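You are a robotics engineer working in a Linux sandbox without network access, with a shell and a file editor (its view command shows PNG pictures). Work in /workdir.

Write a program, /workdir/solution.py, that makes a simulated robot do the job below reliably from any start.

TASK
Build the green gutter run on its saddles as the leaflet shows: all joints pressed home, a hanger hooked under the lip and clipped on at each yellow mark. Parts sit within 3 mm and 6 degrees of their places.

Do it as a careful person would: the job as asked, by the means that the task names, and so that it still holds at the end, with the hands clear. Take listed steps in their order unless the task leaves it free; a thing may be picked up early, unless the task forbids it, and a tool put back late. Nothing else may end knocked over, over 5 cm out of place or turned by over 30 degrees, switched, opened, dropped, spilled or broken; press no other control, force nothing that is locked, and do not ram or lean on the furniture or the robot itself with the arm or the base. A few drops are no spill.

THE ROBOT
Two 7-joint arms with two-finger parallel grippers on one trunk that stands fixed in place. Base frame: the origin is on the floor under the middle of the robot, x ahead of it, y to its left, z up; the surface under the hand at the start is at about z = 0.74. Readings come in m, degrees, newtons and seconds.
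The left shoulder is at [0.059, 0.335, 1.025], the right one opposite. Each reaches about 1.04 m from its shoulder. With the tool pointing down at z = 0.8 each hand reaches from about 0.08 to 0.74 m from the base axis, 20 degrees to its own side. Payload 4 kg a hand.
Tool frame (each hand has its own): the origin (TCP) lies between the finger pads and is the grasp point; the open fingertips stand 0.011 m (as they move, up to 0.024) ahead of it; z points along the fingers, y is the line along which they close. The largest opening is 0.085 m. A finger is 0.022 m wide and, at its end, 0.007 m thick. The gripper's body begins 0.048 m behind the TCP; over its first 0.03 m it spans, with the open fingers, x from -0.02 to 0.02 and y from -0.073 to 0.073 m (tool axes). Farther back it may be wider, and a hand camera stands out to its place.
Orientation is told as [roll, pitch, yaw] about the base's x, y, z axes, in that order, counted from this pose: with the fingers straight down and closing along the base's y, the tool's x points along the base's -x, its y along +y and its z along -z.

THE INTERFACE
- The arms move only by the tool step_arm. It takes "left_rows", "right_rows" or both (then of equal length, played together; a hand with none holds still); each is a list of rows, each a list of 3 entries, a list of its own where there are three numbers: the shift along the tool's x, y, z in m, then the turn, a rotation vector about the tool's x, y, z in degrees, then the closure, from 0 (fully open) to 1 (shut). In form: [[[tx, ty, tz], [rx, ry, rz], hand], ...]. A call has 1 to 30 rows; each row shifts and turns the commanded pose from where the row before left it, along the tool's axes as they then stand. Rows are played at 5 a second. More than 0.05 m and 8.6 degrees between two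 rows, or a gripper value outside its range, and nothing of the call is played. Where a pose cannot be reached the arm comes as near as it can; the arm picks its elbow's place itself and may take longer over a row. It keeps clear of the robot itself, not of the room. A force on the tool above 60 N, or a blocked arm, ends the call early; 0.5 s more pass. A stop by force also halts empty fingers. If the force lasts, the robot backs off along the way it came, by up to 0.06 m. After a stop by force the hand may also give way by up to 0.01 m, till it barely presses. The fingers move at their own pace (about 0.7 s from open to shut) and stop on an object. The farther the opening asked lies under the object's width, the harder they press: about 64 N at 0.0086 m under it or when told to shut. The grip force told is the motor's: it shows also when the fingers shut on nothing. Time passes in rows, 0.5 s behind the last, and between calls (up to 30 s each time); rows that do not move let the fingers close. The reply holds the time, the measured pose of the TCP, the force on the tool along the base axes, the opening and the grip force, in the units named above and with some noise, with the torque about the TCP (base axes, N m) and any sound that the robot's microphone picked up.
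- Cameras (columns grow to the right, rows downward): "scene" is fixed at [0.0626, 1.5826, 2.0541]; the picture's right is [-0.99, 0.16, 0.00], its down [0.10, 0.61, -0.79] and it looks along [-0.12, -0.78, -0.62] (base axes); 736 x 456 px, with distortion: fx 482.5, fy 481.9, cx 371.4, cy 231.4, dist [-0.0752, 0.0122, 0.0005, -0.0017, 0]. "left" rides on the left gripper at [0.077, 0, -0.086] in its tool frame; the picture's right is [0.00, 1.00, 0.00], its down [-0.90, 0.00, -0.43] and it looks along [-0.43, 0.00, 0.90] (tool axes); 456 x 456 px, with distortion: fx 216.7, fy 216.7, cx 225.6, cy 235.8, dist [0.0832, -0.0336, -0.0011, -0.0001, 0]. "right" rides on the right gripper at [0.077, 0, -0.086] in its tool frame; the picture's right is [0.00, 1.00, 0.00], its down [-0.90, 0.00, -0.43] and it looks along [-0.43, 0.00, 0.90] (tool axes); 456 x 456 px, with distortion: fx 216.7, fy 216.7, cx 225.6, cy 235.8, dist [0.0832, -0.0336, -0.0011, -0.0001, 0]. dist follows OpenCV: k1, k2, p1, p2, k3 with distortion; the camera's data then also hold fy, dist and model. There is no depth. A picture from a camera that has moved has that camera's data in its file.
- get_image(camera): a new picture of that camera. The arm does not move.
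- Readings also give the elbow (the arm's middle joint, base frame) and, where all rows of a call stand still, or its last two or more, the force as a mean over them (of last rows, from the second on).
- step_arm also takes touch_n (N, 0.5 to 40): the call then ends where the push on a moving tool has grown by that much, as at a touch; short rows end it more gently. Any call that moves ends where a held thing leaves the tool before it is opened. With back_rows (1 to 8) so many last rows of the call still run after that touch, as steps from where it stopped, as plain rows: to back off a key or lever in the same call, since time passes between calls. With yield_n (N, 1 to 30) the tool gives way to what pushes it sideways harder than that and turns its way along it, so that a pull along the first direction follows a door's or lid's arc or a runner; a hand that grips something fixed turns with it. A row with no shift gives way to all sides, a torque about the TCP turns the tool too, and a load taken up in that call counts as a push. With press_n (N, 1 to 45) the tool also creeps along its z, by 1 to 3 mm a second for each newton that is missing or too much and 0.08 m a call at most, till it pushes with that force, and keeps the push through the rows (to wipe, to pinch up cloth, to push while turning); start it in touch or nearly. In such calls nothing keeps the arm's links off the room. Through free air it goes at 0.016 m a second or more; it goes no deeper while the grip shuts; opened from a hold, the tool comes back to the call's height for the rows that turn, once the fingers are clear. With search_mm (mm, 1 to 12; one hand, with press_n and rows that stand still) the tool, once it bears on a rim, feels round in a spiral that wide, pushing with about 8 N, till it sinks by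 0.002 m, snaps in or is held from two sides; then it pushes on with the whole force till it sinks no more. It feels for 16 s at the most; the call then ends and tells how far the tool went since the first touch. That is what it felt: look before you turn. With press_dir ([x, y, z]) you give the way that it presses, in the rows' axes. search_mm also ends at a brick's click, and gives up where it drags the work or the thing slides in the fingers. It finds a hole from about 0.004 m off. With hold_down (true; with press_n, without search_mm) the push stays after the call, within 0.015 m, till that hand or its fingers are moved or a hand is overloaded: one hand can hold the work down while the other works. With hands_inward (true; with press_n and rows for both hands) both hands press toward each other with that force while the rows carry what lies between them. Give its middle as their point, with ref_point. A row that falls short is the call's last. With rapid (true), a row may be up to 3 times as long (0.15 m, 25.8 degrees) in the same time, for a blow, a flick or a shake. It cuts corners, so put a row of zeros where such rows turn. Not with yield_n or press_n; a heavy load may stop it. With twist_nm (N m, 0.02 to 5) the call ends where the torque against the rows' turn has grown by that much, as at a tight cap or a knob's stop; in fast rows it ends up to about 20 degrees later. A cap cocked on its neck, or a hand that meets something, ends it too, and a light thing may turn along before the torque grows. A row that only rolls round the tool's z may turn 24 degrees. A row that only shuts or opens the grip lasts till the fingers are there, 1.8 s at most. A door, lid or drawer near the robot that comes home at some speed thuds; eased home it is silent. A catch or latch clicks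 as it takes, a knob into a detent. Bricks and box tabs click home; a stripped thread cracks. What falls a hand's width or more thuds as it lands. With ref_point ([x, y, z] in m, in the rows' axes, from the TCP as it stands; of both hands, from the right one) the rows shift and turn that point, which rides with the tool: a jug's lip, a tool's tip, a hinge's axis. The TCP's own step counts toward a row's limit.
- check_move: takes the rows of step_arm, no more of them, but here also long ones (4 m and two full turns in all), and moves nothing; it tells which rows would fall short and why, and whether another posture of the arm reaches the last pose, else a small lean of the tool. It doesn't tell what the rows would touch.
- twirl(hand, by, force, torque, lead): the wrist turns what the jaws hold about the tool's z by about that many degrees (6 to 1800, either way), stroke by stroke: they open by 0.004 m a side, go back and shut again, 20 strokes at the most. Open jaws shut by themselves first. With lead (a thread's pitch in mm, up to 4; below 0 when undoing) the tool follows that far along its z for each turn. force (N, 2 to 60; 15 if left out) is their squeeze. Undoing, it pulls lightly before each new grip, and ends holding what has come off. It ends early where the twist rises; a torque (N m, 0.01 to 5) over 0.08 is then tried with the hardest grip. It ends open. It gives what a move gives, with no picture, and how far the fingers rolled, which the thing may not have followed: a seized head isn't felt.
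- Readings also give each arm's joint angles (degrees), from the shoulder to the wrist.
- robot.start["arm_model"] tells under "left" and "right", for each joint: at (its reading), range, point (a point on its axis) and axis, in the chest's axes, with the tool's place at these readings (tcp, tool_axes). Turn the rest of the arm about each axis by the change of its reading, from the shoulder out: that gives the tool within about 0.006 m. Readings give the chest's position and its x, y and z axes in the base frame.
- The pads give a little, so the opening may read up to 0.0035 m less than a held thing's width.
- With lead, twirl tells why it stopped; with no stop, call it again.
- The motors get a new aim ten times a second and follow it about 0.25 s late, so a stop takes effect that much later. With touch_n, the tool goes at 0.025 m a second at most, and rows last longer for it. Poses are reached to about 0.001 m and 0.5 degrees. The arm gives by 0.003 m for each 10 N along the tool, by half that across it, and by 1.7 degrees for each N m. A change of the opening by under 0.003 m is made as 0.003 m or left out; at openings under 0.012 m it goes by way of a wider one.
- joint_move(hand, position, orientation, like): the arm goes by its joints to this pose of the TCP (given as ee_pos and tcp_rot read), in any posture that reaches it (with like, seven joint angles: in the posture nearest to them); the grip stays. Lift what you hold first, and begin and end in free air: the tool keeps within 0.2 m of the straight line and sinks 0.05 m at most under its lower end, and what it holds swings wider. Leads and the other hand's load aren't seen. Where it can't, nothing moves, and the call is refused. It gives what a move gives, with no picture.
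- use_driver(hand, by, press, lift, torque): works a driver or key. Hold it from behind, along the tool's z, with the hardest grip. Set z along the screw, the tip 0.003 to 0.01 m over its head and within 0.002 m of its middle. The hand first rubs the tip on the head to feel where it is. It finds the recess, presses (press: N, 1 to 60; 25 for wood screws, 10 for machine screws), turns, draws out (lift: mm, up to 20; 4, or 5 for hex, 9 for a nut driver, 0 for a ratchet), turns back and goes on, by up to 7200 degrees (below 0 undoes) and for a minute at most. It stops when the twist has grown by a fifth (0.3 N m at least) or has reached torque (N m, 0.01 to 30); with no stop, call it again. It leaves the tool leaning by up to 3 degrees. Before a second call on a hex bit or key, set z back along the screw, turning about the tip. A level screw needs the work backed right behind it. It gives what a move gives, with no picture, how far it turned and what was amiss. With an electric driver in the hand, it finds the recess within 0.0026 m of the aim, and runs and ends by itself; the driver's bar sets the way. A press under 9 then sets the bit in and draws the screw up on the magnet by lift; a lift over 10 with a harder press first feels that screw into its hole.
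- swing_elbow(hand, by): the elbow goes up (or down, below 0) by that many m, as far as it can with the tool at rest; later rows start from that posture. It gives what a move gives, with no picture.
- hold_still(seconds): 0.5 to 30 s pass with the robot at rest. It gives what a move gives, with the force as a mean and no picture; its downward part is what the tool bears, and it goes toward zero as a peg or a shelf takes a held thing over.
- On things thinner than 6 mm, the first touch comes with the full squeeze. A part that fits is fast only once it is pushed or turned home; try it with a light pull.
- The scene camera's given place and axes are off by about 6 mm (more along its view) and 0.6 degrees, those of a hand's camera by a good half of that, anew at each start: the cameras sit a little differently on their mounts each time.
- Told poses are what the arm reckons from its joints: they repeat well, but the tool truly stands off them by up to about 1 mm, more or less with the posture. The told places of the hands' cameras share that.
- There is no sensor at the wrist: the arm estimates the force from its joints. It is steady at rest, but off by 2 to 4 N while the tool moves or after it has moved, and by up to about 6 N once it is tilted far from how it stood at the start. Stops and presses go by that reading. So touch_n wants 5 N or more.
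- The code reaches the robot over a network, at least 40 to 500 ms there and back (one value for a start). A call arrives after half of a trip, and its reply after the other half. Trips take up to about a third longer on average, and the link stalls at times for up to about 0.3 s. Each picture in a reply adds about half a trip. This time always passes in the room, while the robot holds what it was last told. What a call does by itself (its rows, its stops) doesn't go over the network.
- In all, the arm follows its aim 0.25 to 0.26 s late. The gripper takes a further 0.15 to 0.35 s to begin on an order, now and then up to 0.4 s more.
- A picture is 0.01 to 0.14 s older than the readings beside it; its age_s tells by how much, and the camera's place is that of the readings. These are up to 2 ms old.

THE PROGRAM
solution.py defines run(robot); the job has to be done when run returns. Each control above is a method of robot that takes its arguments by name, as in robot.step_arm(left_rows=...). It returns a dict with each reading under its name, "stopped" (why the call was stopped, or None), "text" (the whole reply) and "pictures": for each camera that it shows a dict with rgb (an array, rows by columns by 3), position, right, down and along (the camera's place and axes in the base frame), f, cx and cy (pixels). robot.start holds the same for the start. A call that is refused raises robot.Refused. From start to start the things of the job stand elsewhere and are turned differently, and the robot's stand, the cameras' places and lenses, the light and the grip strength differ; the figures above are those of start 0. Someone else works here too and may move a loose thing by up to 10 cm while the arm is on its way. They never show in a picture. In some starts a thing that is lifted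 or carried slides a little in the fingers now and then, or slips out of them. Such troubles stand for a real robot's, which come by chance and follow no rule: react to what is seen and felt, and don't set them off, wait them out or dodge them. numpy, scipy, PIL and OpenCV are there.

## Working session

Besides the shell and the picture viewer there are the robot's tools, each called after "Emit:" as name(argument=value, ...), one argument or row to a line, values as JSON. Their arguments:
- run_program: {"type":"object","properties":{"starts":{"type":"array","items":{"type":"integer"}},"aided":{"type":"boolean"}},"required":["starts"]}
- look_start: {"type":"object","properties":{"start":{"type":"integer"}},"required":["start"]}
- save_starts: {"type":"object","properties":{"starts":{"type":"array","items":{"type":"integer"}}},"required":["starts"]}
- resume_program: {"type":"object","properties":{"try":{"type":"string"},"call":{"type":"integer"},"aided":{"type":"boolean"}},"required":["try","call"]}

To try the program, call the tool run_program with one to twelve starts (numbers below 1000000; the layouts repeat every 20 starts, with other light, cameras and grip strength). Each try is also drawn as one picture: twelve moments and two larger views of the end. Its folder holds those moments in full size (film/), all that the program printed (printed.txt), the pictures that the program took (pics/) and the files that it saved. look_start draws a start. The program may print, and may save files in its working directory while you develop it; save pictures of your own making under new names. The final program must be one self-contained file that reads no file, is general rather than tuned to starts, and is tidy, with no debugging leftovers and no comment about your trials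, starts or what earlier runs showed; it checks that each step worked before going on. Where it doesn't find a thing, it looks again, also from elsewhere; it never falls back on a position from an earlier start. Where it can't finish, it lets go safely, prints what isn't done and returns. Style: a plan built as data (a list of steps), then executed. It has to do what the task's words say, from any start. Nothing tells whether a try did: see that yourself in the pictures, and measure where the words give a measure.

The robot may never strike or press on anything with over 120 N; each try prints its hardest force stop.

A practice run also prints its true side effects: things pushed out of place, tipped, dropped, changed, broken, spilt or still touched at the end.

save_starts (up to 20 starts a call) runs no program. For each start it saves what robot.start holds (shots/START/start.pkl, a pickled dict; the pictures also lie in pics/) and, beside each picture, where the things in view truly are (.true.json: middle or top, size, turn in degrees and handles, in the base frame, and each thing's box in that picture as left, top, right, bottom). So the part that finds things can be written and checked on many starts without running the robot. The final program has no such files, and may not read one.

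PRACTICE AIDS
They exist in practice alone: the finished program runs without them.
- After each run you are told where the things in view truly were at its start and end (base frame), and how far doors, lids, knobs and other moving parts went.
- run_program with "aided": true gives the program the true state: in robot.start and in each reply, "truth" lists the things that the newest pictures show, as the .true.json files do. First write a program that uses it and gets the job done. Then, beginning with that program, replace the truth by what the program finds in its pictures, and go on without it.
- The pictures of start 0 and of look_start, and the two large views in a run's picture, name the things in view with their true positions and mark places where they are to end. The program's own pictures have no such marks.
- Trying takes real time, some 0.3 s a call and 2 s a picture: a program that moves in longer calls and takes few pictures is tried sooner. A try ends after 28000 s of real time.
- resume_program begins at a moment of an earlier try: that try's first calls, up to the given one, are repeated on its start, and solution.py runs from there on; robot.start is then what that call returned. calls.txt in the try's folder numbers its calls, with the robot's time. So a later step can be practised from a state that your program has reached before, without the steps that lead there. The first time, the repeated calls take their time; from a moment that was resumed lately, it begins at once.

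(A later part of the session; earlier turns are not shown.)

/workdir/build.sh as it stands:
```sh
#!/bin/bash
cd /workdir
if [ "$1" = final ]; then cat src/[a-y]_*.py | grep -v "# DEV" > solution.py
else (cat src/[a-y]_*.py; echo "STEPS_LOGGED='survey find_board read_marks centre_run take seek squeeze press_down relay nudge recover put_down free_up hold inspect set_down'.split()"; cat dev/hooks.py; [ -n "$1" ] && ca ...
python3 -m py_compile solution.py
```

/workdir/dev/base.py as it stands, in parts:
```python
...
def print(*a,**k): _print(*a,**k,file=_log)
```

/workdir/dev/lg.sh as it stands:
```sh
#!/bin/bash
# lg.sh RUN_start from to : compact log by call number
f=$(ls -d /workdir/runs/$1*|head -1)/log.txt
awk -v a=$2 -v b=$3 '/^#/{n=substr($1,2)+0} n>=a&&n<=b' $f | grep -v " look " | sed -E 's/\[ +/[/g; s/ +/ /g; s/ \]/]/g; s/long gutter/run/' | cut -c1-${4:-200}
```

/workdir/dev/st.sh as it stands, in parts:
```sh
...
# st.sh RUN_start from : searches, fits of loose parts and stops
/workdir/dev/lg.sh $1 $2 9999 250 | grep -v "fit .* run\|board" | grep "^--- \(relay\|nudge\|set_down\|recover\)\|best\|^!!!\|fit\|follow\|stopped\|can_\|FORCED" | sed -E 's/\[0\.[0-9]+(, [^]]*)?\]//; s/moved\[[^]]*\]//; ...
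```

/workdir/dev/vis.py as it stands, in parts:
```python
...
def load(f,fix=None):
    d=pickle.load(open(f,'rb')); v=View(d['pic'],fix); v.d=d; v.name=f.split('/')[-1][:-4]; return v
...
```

View /workdir/runs/096_start400/film.png

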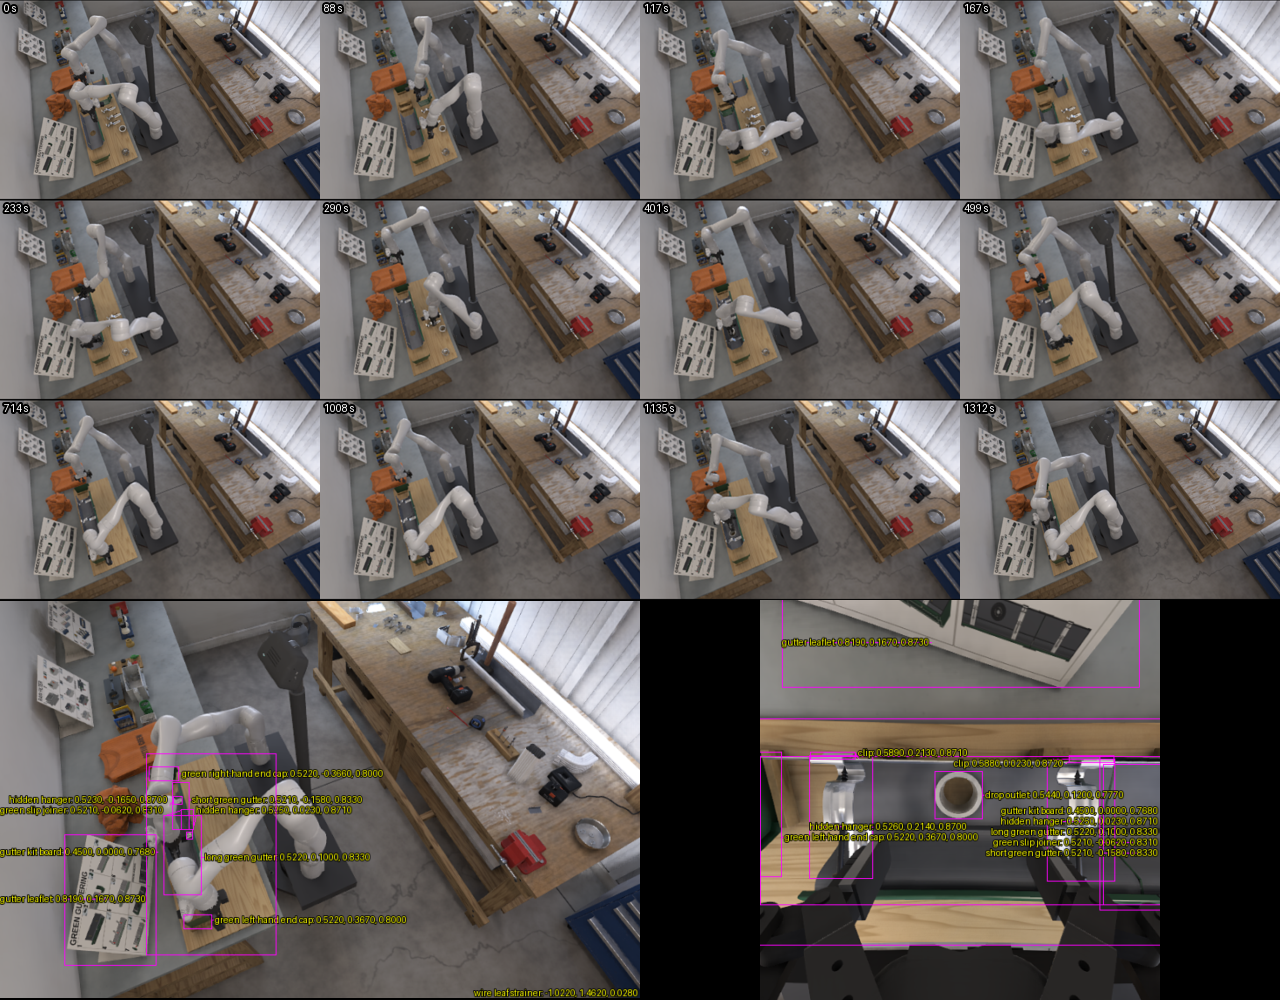

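```bash
cd /workdir; ls runs/096_start400 runs/096_start400/pics | head -30; ls runs/096_start400/pics | wc -l; grep -n -i "left the\|thud\|stopped" runs/096_start400/calls.txt | cut -c1-220 | tail -30; head -5 runs/096_start400/calls.txt | cut -c1-200
```

```text
runs/096_start400:
calls.txt
film
film.png
pics
printed.txt
solution.py

runs/096_start400/pics:
000_left.json
000_left.png
000_right.json
000_right.png
000_scene.json
000_scene.png
006_left.json
006_left.png
007_right.json
007_right.png
010_left.json
010_left.png
011_right.json
011_right.png
013_left.json
013_left.png
014_right.json
014_right.png
017_left.json
017_left.png
018_right.json
404
1 9.5 s joint_move
2 18.1 s joint_move
3 20.1 s step_arm
4 20.2 s get_image
5 20.3 s get_image
```

```bash
cd /workdir && cat > /tmp/x.py <<'EOF'
ATTEMPTS=2
EOF
./build.sh /tmp/x.py
```

```text
(no output)
```

Emit:
run_program(
  starts=[400],
  aided=true,
)

```text
start 400: the program ran to its end; ended at 780 s after 445 calls; force stops 0; side effects: none; picture: runs/097_start400/film.png
truly, at the start (base frame, m): long green gutter middle [0.521, 0.1, 0.833], turned -90.0 degrees; hidden hanger middle [0.357, 0.09, 0.773], turned -90.0 degrees; hidden hanger middle [0.332, 0.026, 0.773], turned -90.0 degrees; hidden hanger middle [0.357, -0.06, 0.773], turned -90.0 degrees; wire leaf strainer middle [0.341, 0.386, 0.789], turned -112.0 degrees; green slip joiner middle [0.357, -0.156, 0.799], turned 0.0 degrees; short green gutter middle [0.357, -0.33, 0.797], turned 0.0 degrees; green left-hand end cap middle [0.522, 0.367, 0.8], turned -180.0 degrees; green right-hand end cap middle [0.522, -0.365, 0.8], turned 0.0 degrees; drop outlet middle [0.301, 0.18, 0.768], turned 64.0 degrees; gutter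 kit board middle [0.45, 0.0, 0.768], turned -90.0 degrees; gutter leaflet middle [0.819, 0.167, 0.873], turned -105.0 degrees
truly, at the end (base frame, m): long green gutter middle [0.52, 0.099, 0.833], turned -90.0 degrees; hidden hanger middle [0.523, 0.214, 0.871], turned -90.0 degrees; hidden hanger middle [0.523, -0.166, 0.87], turned -90.0 degrees; hidden hanger middle [0.523, 0.022, 0.871], turned -90.0 degrees; wire leaf strainer middle [0.542, 0.119, 0.81], turned -77.0 degrees; green slip joiner middle [0.52, -0.062, 0.831], turned 0.0 degrees; short green gutter middle [0.52, -0.158, 0.833], turned 0.0 degrees; green left-hand end cap middle [0.52, 0.254, 0.831], turned 180.0 degrees; green right-hand end cap middle [0.52, -0.249, 0.831], turned 0.0 degrees; drop outlet middle [0.542, 0.119, 0.777], turned 45.0 degrees; clip middle [0.587, 0.214, 0.872], turned to -3.9 degrees (shut -6.0, open 25.0); clip middle [0.587, -0.166, 0.871], turned to -1.5 degrees (shut -6.0, open 25.0); clip middle [0.587, 0.022, 0.872], turned to -3.9 degrees (shut -6.0, open 25.0); gutter kit board middle [0.45, 0.0, 0.768], turned -90.0 degrees; orange crew t-shirt middle [0.783, -0.303, 0.784], its own corners (two of the hem, then the upper outer ends) [[0.877, -0.295, 0.743], [0.773, -0.322, 0.742], [0.864, -0.174, 0.752], [0.852, -0.362, 0.741]], the middle of its top edge [0.673, -0.271, 0.744], 12% lying open; gutter leaflet middle [0.819, 0.167, 0.873], turned -105.0 degrees
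truly, parts that move: clip turns from -6 (shut) to 25 (open) degrees: -6 at the start, -6 to -6 on the way, -6 at the end; clip turns from -6 (shut) to 25 (open) degrees: -6 at the start, -6 to -6 on the way, -6 at the end; clip turns from -6 (shut) to 25 (open) degrees: -6 at the start, -6 to -1.2 on the way, -1.5 at the end; clip turns from -6 (shut) to 25 (open) degrees: -6 at the start, -6 to -6 on the way, -6 at the end; clip turns from -6 (shut) to 25 (open) degrees: -6 at the start, -6 to -6 on the way, -6 at the end; clip turns from -6 (shut) to 25 (open) degrees: -6 at the start, -6 to -6 on the way, -6 at the end; clip turns from -6 (shut) to 25 (open) degrees: -6 at the start, -6 to -6 on the way, -6 at the end; clip turns from -6 (shut) to 25 (open) degrees: -6 at the start, -6 to -6 on the way, -6 at the end
hook and clip on hanger 2: the hanger has slipped out of the hand
set the strainer into the outlet: the strainer is not seen in the outlet
the gutter run is built
```

```bash
cd /workdir && grep -n "===" runs/097_start400/log.txt | cut -c1-100; n=$(grep "=== set the strainer" runs/097_start400/log.txt | head -1 | sed -E 's/.*state ([0-9]+).*/\1/'); dev/lg.sh 097_start400 $n $((n+70)) 170 | grep -v "fit .* run\|board" | sed -E 's/ real [0-9]+//' | head -80
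```

```text
1:=== find the board and the parts (state 0)
50:=== press the joiner onto the long gutter (state 29)
93:=== press the short gutter into the joiner (state 64)
145:=== find the yellow marks (state 105)
151:=== hook and clip on hanger 1 (state 107)
218:=== hook and clip on hanger 2 (state 156)
247:=== hook and clip on hanger 2 (state 175)
308:=== hook and clip on hanger 3 (state 220)
357:=== press the outlet into its hole (state 256)
402:=== set the strainer into the outlet (state 288)
484:=== set the strainer into the outlet (state 346)
498:=== press on the left cap (state 354)
536:=== press on the right cap (state 384)
575:=== set the run in its place on the saddles (state 415)
#288 [498] L[21.7 21.1 126.8][-0. 0. 180.] F[0 0 -1] w45.2 d0.7 
=== set the strainer into the outlet (state 288)
--- put_strainer ['strainer']
--- take []
#289 [499] L[21.8 21. 126.6][-0. 0. 180.] F[0 0 -1] w85.3 d0.5 
#290 [503] L[-184.9 290. 55.9][-6.5 -7.6 139.8] F[-1 0 -1] w85.3 d0.5 
 fit 0.67 n96 strainer [-179.4 285.1 1.1] [0. 0. -40.3] moved[-0.1 -0.1 -0.] err[-0.4 -0.9 0.1] y-112.0 t0
#292 [505] L[-185. 290. 56.][-6.3 -7.6 139.8] F[-1 0 -2] w72.4 d0.1 
#293 [506] L[-184.8 290. 52.6][-6.4 -7.6 139.7] F[-1 0 -1] w72.4 d0.2 
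#294 [508] L[-179.7 284.8 11.2][-6.4 -7.6 139.7] F[1 0 -1] w72.4 d0.5 
#295 [509] L[-179.6 284.9 11.3][-6.3 -7.6 139.7] F[1 0 -1] w54.5 d0.3 
#297 [516] L[22. 21.6 147.5][0.1 -10.2 180.] F[-1 0 0] w54.5 d0.9 
 follow 0.66 [-0.8 0.5 -0.1] strainer [22.5 21.6 138.1] [0.1 -0.2 0.] err[0.5 0.6 0.1] y-72.0 t0
#299 [520] L[20.9 20.8 101.1][-0.4 -9.9 180.1] F[0 0 -1] w54.5 d0.8 
#300 [521] L[21.9 21. 101.1][0.3 -9.7 180.] F[-1 0 -1] w54.5 d0.3 
 follow 0.65 [0.8 -0. 0.] strainer [22.3 21.1 90.9] [0.3 0.3 0.1] err[0.3 0.1 -1.1] y-72.0 t0
#302 [525] L[21.8 21.1 101.1][0.1 -10.1 180.] F[-1 0 -2] w54.5 d0.7 
#303 [526] L[21.8 20.9 102.2][0.1 -10.2 180.] F[-1 0 -2] w54.5 d0.5 
 follow 0.66 [-0.4 -0. 0.] strainer [22.2 20.9 92.4] [0.1 -0.2 0.] err[0.2 -0.1 -0.6] y-72.0 t0
#305 [531] L[21.5 21.6 58.4][-0.3 -9.8 180.1] F[0 -2 2] w54.5 d1.1 
#306 [532] L[21.1 20.4 59.8][0.1 -10.1 180.] F[0 -1 2] w54.5 d1.0 
 follow 0.68 [-0.2 -0.1 0.1] strainer [21.5 20.4 50.1] [0.1 -0.2 0.] err[0.5 0.4 0.1] y-72.0 t0
#308 [535] L[22.2 20.9 59.7][0.1 -10. 180.] F[0 -1 2] w54.5 d0.7 
#309 [536] L[21.6 20.9 58.9][0.1 -9.7 180.3] F[0 -1 2] w54.5 d0.4 
#310 [538] L[21. 21.4 31.3][0.1 -9.7 180.3] F[0 0 0] w53.2 d0.8 
#311 [539] L[21.1 21.5 31.4][0.1 -9.7 180.3] F[0 0 0] w53.2 d0.2 
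#312 [541] L[21.2 21.6 31.4][0.1 -9.7 180.3] F[0 0 0] w68.5 d0.3 
#313 [542] L[9.5 21.6 100.6][-0. -9.7 180.4] F[0 -1 -1] w68.5 d0.2 
 fit 0.59 n95 strainer [21.7 26. 20.1] [-6.7 -0.7 0.3] moved[0.3 4.5 -1.7] err[-1.3 -2. -1.9] y-77.0 t0
!!! put_strainer Trouble the strainer is not seen in the outlet
--- recover []
#315 [544] L[9.4 22. 138.][0.1 -9.7 180.4] F[0 -1 0] w68.5 d0.5 R[-90.3 -551. 250.][-0.2 0.1 179.9] F[0 0 -2] w85.3 d0.5 
#316 [545] L[9.5 21.5 137.9][0.2 -9.2 180.3] F[0 0 0] w85.3 d0.5 
--- centre_run [6]
--- inspect []
#317 [549] L[-114.6 147.4 168.2][0.2 -24.7 180.2] F[0 0 -1] w85.3 d1.2 R[-115.9 -201.5 167.9][0. -24.8 180.] F[0 1 1] w85.3 d0.6 
#320 [552] L[-33.1 58.1 200.][0.2 0.3 180.2] F[1 0 -2] w85.3 d0.5 R[-33.9 -342.4 200.8][0.3 0. 180.1] F[0 0 -1] w85.3 d0.7 
--- hold ['left']
#323 [555] L[-33.3 58. 200.2][-0.1 0.4 180.1] F[1 0 -2] w18.1 d0.3 
#324 [559] L[62.4 77.4 113.4][-0.3 0.3 270.5] F[0 -1 -2] w18.1 d1.0 
#325 [560] L[62.6 77.9 118.5][0.2 0. 270.] F[0 0 -2] w18.1 d1.2 
#326 [561] L[62.9 77.9 116.7][0.2 0. 270.5] F[0 0 -2] w18.1 d0.7 
#327 [564] L[62.9 77.2 68.1][0.2 0. 270.5] F[1 1 0] w18.1 d1.3 
#328 [565] L[63.3 77.3 68.2][0.1 0. 270.3] F[2 1 0] w2.4 d1.3 
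--- hold ['right']
#329 [566] R[-34.1 -342.1 200.8][0.2 -0.1 180.1] F[0 0 -2] w18.1 d0.5 
#330 [570] R[64.5 -302. 114.3][-0. -0. 270.1] F[-3 0 0] w18.1 d0.6 
#331 [571] R[63.9 -302.7 117.7][0. -0.1 270.1] F[0 1 -1] w18.1 d0.5 
#332 [574] R[62.7 -302.2 68.9][-0. -0. 270.6] F[0 0 0] w18.1 d1.4 
#333 [576] R[63.6 -302.6 69.2][-0. -0. 270.3] F[0 -1 0] w2.4 d0.5 
#334 [577] L[63. 69. 68.3][0.2 0. 270.1] F[-1 0 -1] w2.4 d0.4 R[62.9 -310.4 69.][-0. -0. 270.1] F[1 2 -1] w2.4 d0.6 
#335 [578] L[63. 69. 68.3][0.2 0. 270.1] F[-1 0 -1] w18.1 d0.4 
#336 [580] R[62.1 -309.9 69.][-0. -0. 270.1] F[1 2 0] w18.1 d0.7 
#337 [581] L[63.5 69.3 138.6][0.2 0. 270.1] F[-1 0 -2] w18.1 d0.8 
#338 [583] L[63.5 69.2 138.4][0.2 0. 270.1] F[-1 0 -2] w85.3 d0.7 
#339 [584] R[62.2 -310.6 139.2][-0. -0. 270.1] F[-1 1 -2] w18.1 d0.6 
#340 [586] R[62.3 -310.7 139.4][-0. -0. 270.1] F[-1 1 -2] w84.8 d0.8 
--- inspect []
#341 [590] L[-114.2 149.1 167.4][-0.2 -25.2 180.] F[-2 -1 -1] w85.3 d0.7 R[-115.5 -201.8 167.9][0.1 -25.1 180.1] F[0 0 1] w84.8 d0.6 
#344 [593] L[-32.8 59.5 200.2][-0.3 -0. 180.1] F[-2 0 0] w85.3 d1.0 R[-33.5 -342.3 200.6][-0. 0.1 180.2] F[0 1 -1] w84.8 d0.9 
=== set the strainer into the outlet (state 346)
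--- put_strainer ['strainer']
--- seek ['strainer']
#347 [599] L[22.1 31.5 176.9][-10. 0.2 270.1] F[-2 0 0] w85.3 d0.6 
#349 [603] L[-96.9 26.3 140.5][-0. -25.2 179.9] F[-2 0 0] w85.3 d0.7 
#351 [606] L[26.9 26.7 176.6][-0.1 10.2 179.7] F[-1 0 0] w85.3 d0.7 
#353 [610] L[22. 20.8 176.8][9.8 -0. 90.4] F[-1 0 0] w85.3 d0.3 
 best 0.49 n296 [0.49] strainer [20.3 18.2 1.1] [-0. -0. -118.5] err[-1.7 -1.8 -20.9] y-77.0 t0
 best 0.81 n367 [0.81] strainer [22. 20.2 21.] [-0.1 -0.5 8.5] moved[1.6 2. 19.9] err[-0. 0.2 -1.] y-77.0 t0
=== press on the left cap (state 354)
--- put_cap ['left cap']
--- take []
#355 [630] L[-47. 318.4 99.8][-29.7 -0.2 180.] F[-2 -2 1] w85.3 d1.2 
 fit 0.73 n87 left cap [0.4 266. 10.4] [-1.6 0.2 0.3] moved[-0.9 -0.7 0.] err[-1.6 -1. -1.6] y180.0 t93
#357 [632] L[17.5 273. 80.1][-1.7 0.2 180.3] F[-2 -1 -1] w85.3 d1.0 
#358 [634] L[17.5 273.5 80.2][-1.7 0.2 180.4] F[-2 -1 -1] w19.6 d0.5 
```

```bash
cd /workdir && sed -n 255,330p runs/096_start400/calls.txt | tr '\n' ';' | sed 's/step_arm/S/g; s/get_image/I/g'; cat dev/mont.py; ls runs/096_start400/pics | grep png | tr '\n' ' ' | cut -c1200-2400
```

```text
255 421.7 s S;256 423.3 s S;257 427.2 s S;258 427.4 s I;259 428.9 s S;260 429.9 s S;261 430.9 s S;262 433.4 s S;263 434.6 s S;264 434.6 s I;265 436.4 s S;266 438.0 s S;267 439.4 s S;268 441.2 s S;269 444.8 s S;270 444.9 s I;271 445.0 s I;272 447.4 s S;273 447.5 s I;274 447.8 s I;275 450.2 s S;276 456.7 s joint_move;277 461.4 s S;278 461.5 s I;279 465.6 s S;280 465.7 s I;281 467.8 s S;282 467.9 s I;283 471.6 s S;284 471.7 s I;285 488.9 s S;286 488.9 s I;287 493.1 s S;288 493.2 s I;289 495.2 s S;290 495.3 s I;291 498.9 s S;292 498.9 s I;293 515.8 s S;294 515.9 s I;295 520.2 s S;296 520.3 s I;297 523.0 s S;298 523.0 s I;299 526.8 s S;300 526.9 s I;301 541.8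 s S;302 545.6 s S;303 545.7 s I;304 550.0 s S;305 550.1 s I;306 552.5 s S;307 552.7 s I;308 556.8 s S;309 556.9 s I;310 574.6 s S;311 574.6 s I;312 578.8 s S;313 578.8 s I;314 581.4 s S;315 581.5 s I;316 585.0 s S;317 585.1 s I;318 597.3 s S;319 601.7 s S;320 601.8 s I;321 601.9 s I;322 604.4 s S;323 604.5 s I;324 604.6 s I;325 609.4 s S;326 609.5 s I;327 613.7 s S;328 613.8 s I;329 615.9 s S;330 615.9 s I;import sys,pickle,cv2,numpy as np,glob
# mont.py out scale cols rot files...
out,scale,cols,rot=sys.argv[1],float(sys.argv[2]),int(sys.argv[3]),int(sys.argv[4])
ims=[]
for f in sys.argv[5:]:
    im=pickle.load(open(f,'rb'))['pic']['rgb'][:,:,::-1] if f.endswith('pkl') else cv2.imread(f)
    im=np.ascontiguousarray(im)
    if rot: im=cv2.rotate(im,cv2.ROTATE_180)
    im=cv2.resize(im,None,fx=scale,fy=scale,interpolation=cv2.INTER_CUBIC)
    cv2.putText(im,f.split('/')[-1][:-4],(4,16),0,0.55,(0,255,255),1)
    ims.append(im)
h=max(i.shape[0] for i in ims);w=max(i.shape[1] for i in ims)
rows=(len(ims)+cols-1)//cols
M=np.zeros((h*rows,w*cols,3),np.uint8)
for k,i in enumerate(ims): M[k//cols*h:k//cols*h+i.shape[0],k%cols*w:k%cols*w+i.shape[1]]=i
cv2.imwrite(out,M)
7_left.png 369_left.png 371_left.png 374_left.png 376_left.png 378_left.png 380_left.png 382_left.png 384_left.png 387_left.png 389_left.png 392_right.png 394_right.png 396_right.png 398_right.png 401_right.png 403_right.png 405_right.png 407_right.png 410_left.png 411_right.png 413_left.png 414_right.png 416_left.png 418_left.png 421_left.png 423_left.png 425_left.png 427_left.png 429_left.png 431_left.png 434_left.png 436_left.png 438_left.png 440_left.png 443_right.png 445_right.png 447_right.png 449_right.png 452_right.png 454_right.png 456_right.png 458_right.png 462_right.png 464_right.png 466_left.png 467_right.png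 470_left.png 471_right.png 473_right.png 475_right.png 477_right.png 479_right.png 481_left.png 483_left.png 485_left.png 487_left.png 490_left.png 492_left.png 494_left.png 496_left.png 499_right.png 501_right.png 503_right.png 505_right.png 508_right.png 510_right.png 512_right.png 514_right.png 518_right.png 520_right.png 522_left.png 523_right.png 525_left.png 526_right.png 529_right.png 531_right.png 533_right.png 535_right.png 537_right.png 539_right.png 541_right.png 543_right.png 545_right.png 547_right.png 550_right.png 552_right.png 554_right.png 556_righ
```

```bash
cd /workdir && dev/lg.sh 097_start400 270 323 170 | grep "fit .* run\|^#" | sed -E 's/ real [0-9]+//' | cut -c1-140 | head -60; cd runs/096_start400/pics; python3 /workdir/dev/mont.py /workdir/pics/m.png 0.8 4 1 258_left.png 264_left.png 270_left.png 273_left.png 278_left.png 280_left.png 282_left.png 284_left.png; ls | grep "^2[4-9].*png" | tr '\n' ' '
```

```text
#270 [476] L[22.1 21.8 104.2][-0.1 -10. 180.2] F[0 0 0] w56.0 d0.3 
 fit 0.35 n269 run [1.5 1.7 44.1] [-0. -0. 0.] moved[0.2 -0.2 0.] err[0.5 -0.3 -0.9] y-90.0 t0
#272 [479] L[22.2 22.2 49.8][-0.2 -9.8 179.7] F[0 -2 1] w56.0 d0.6 
 fit 0.32 n218 run [1.1 1.1 44.1] [-0. -0. 0.] moved[-0.3 -0.6 0.] err[0.1 -0.9 -0.9] y-90.0 t0
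#274 [480] L[22.6 20.3 49.8][-0. -9.8 180.3] F[0 -1 0] w56.0 d0.9 
#275 [481] L[21.9 21.6 49.6][0.4 -10.1 180.2] F[0 -1 1] w56.0 d0.6 
#276 [483] L[22. 21.7 23.7][0.1 -10.1 180.1] F[0 0 0] w56.0 d10.0 stopped in row 2 (left hand): the force on the tool changed by as much as 
#277 [484] L[22.1 21.6 23.6][0.1 -10.1 180.1] F[0 0 0] w56.0 d0.2 
#278 [485] L[22.1 21.6 23.6][0.1 -10.1 180.1] F[0 0 -1] w65.9 d0.2 
#279 [486] L[21.9 20.9 41.7][0.1 -0.3 179.9] F[1 1 -2] w65.9 d0.3 
#280 [488] L[21.9 20.8 41.6][0.1 -0.3 179.9] F[1 1 -2] w44.0 d0.4 
#281 [489] L[21.9 20.5 36.2][0.1 -0.3 179.9] F[1 1 0] w44.0 d0.9 
#282 [490] L[22.5 20.6 28.1][0.1 -0.4 180.] F[0 0 3] w44.0 d1.3 
#283 [491] L[23. 20.3 27.9][0.1 -0.5 180.] F[-1 0 10] w44.0 d5.1 
#284 [492] L[23.3 20. 27.6][0.1 -0.5 180.] F[-3 1 16] w44.8 d8.8 
#285 [493] L[23.5 19.8 27.3][0.1 -0.3 180.] F[-6 3 24] w45.2 d12.5 
#286 [494] L[23.6 11.5 25.4][-1.2 -0.6 179.7] F[-3 -8 22] w36.0 d17.4 heard: snap
#287 [496] L[21.7 20.6 26.3][-0. 0. 180.] F[0 -1 -1] w45.6 d0.9 
#288 [498] L[21.7 21.1 126.8][-0. 0. 180.] F[0 0 -1] w45.2 d0.7 
#289 [499] L[21.8 21. 126.6][-0. 0. 180.] F[0 0 -1] w85.3 d0.5 
#290 [503] L[-184.9 290. 55.9][-6.5 -7.6 139.8] F[-1 0 -1] w85.3 d0.5 
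#292 [505] L[-185. 290. 56.][-6.3 -7.6 139.8] F[-1 0 -2] w72.4 d0.1 
#293 [506] L[-184.8 290. 52.6][-6.4 -7.6 139.7] F[-1 0 -1] w72.4 d0.2 
#294 [508] L[-179.7 284.8 11.2][-6.4 -7.6 139.7] F[1 0 -1] w72.4 d0.5 
#295 [509] L[-179.6 284.9 11.3][-6.3 -7.6 139.7] F[1 0 -1] w54.5 d0.3 
#297 [516] L[22. 21.6 147.5][0.1 -10.2 180.] F[-1 0 0] w54.5 d0.9 
 fit 0.29 n288 run [1.6 4.9 44.1] [-0. -0. -0.] moved[0.5 3.8 0.] err[0.6 -3.1 -0.9] y-90.0 t0
#299 [520] L[20.9 20.8 101.1][-0.4 -9.9 180.1] F[0 0 -1] w54.5 d0.8 
#300 [521] L[21.9 21. 101.1][0.3 -9.7 180.] F[-1 0 -1] w54.5 d0.3 
 fit 0.08 n214 run [1.3 1.1 44.1] [-0. -0. 0.1] moved[0.2 0. -0.] err[0.3 -6.9 -0.9] y-90.0 t0
#302 [525] L[21.8 21.1 101.1][0.1 -10.1 180.] F[-1 0 -2] w54.5 d0.7 
#303 [526] L[21.8 20.9 102.2][0.1 -10.2 180.] F[-1 0 -2] w54.5 d0.5 
 fit 0.07 n219 run [1.2 1. 44.1] [-0. -0. 0.1] moved[0. -0. -0.] err[0.2 -7. -0.9] y-90.0 t0
#305 [531] L[21.5 21.6 58.4][-0.3 -9.8 180.1] F[0 -2 2] w54.5 d1.1 
#306 [532] L[21.1 20.4 59.8][0.1 -10.1 180.] F[0 -1 2] w54.5 d1.0 
 fit 0.06 n204 run [0.9 2.4 44.1] [-0. -0. 0.] moved[-0.2 1.4 0.] err[-0.1 -5.6 -0.9] y-90.0 t0
#308 [535] L[22.2 20.9 59.7][0.1 -10. 180.] F[0 -1 2] w54.5 d0.7 
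#309 [536] L[21.6 20.9 58.9][0.1 -9.7 180.3] F[0 -1 2] w54.5 d0.4 
#310 [538] L[21. 21.4 31.3][0.1 -9.7 180.3] F[0 0 0] w53.2 d0.8 
#311 [539] L[21.1 21.5 31.4][0.1 -9.7 180.3] F[0 0 0] w53.2 d0.2 
#312 [541] L[21.2 21.6 31.4][0.1 -9.7 180.3] F[0 0 0] w68.5 d0.3 
#313 [542] L[9.5 21.6 100.6][-0. -9.7 180.4] F[0 -1 -1] w68.5 d0.2 
#315 [544] L[9.4 22. 138.][0.1 -9.7 180.4] F[0 -1 0] w68.5 d0.5 R[-90.3 -551. 250.][-0.2 0.1 179.9] F[0 0 -2] w85.3 d0.5 
#316 [545] L[9.5 21.5 137.9][0.2 -9.2 180.3] F[0 0 0] w85.3 d0.5 
#317 [549] L[-114.6 147.4 168.2][0.2 -24.7 180.2] F[0 0 -1] w85.3 d1.2 R[-115.9 -201.5 167.9][0. -24.8 180.] F[0 1 1] w85.3 d0.6 
#320 [552] L[-33.1 58.1 200.][0.2 0.3 180.2] F[1 0 -2] w85.3 d0.5 R[-33.9 -342.4 200.8][0.3 0. 180.1] F[0 0 -1] w85.3 d0.7 
 fit 0.84 n894 run [1.2 7.4 44.1] [-0. -0. 0.2] moved[0.1 6.4 -0.] err[0.2 -0.6 -0.9] y-90.0 t0
#323 [555] L[-33.3 58. 200.2][-0.1 0.4 180.1] F[1 0 -2] w18.1 d0.3 
255_left.png 260_left.png 262_left.png 265_left.png 267_left.png 271_left.png 291_left.png 297_left.png [ WARN:0@0.022] global loadsave.cpp:275 findDecoder imread_('258_left.png'): can't open/read file: check file path/integrity
Traceback (most recent call last):
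  File "/workdir/dev/mont.py", line 8, in <module>
    if rot: im=cv2.rotate(im,cv2.ROTATE_180)
               ~~~~~~~~~~^^^^^^^^^^^^^^^^^^^
cv2.error: OpenCV(4.12.0) :-1: error: (-5:Bad argument) in function 'rotate'
> Overload resolution failed:
>  - src data type = object is not supported
>  - Expected Ptr<cv::UMat> for argument 'src'
```

View /workdir/pics/m.png

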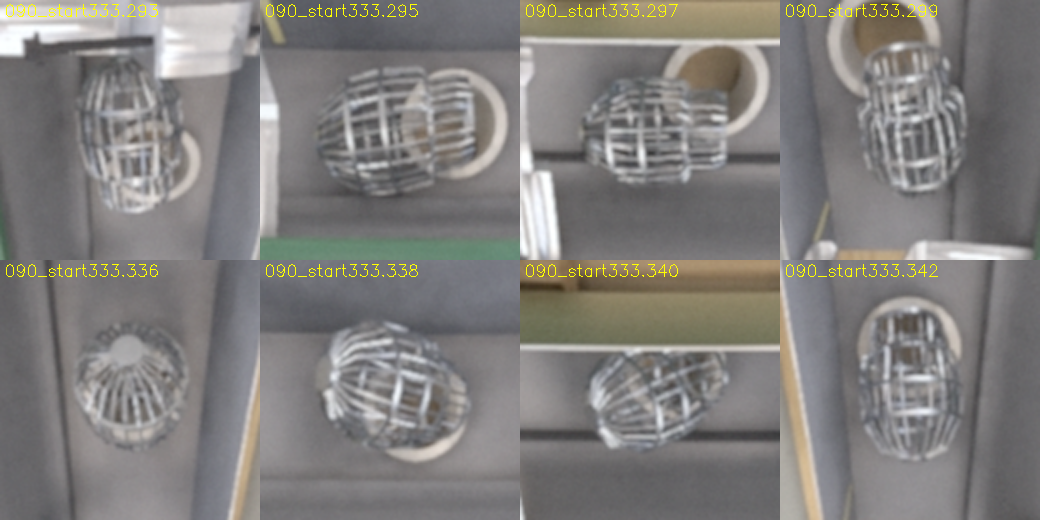

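```bash
cd /workdir/runs/096_start400/pics; ls | grep "png" | awk -F_ '$1>=225 && $1<=300' | tr '\n' ' '; ls | grep png | awk -F_ '$1>=195 && $1<=275' | tail -14 | xargs python3 /workdir/dev/mont.py /workdir/pics/m.png 0.55 5 1
```

```text
228_left.png 232_left.png 234_left.png 255_left.png 260_left.png 262_left.png 265_left.png 267_left.png 271_left.png 291_left.png 297_left.png 
```

View /workdir/pics/m.png

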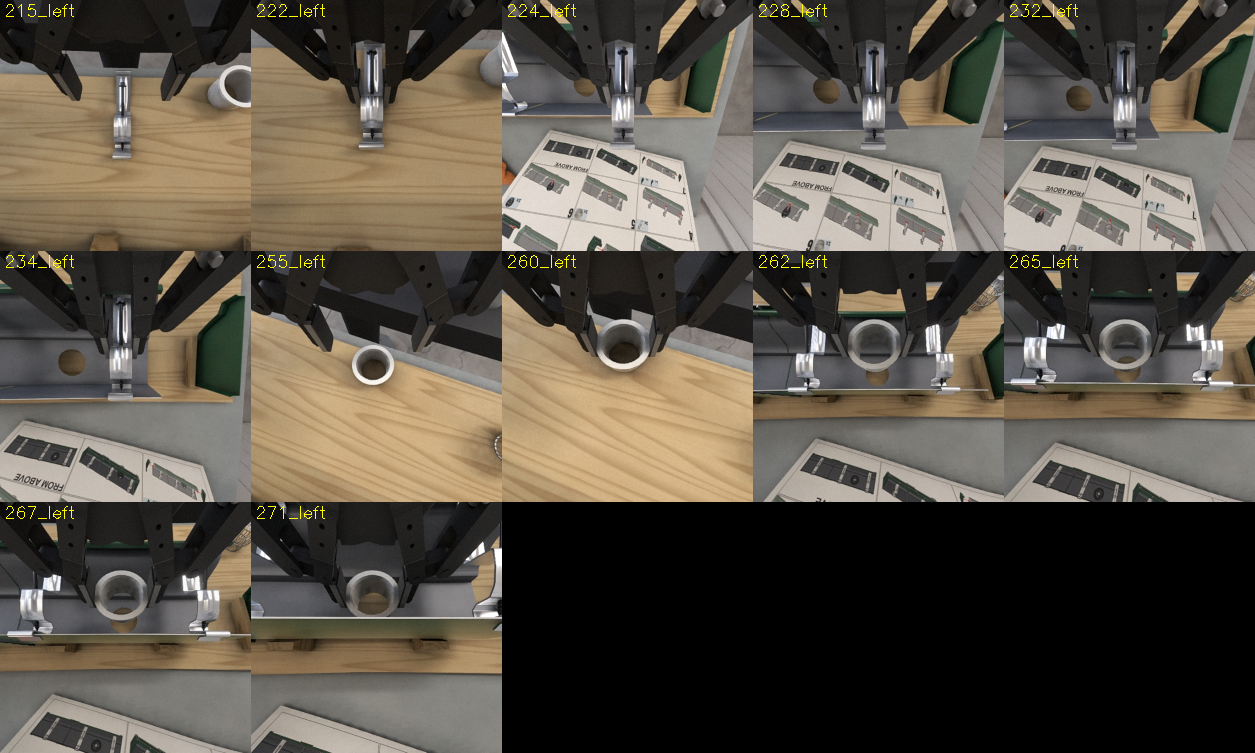

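```bash
cd /workdir/runs/096_start400/pics; ls | grep png | awk -F_ '$1>=285' | head -10 | xargs python3 /workdir/dev/mont.py /workdir/pics/m.png 0.55 5 1; for f in $(ls | grep json | awk -F_ '$1>=285' | head -4); do python3 -c "import json,sys; d=json.load(open('$f')); print('$f',d['position'],{k:v for k,v in d.items() if 'time' in k or 'clock' in k})"; done
```

```text
291_left.json [0.381, 0.3518, 0.9404] {}
297_left.json [0.3867, 0.3459, 0.8957] {}
303_left.json [0.4368, 0.2483, 1.0652] {}
304_right.json [0.4374, -0.1015, 1.0644] {}
```

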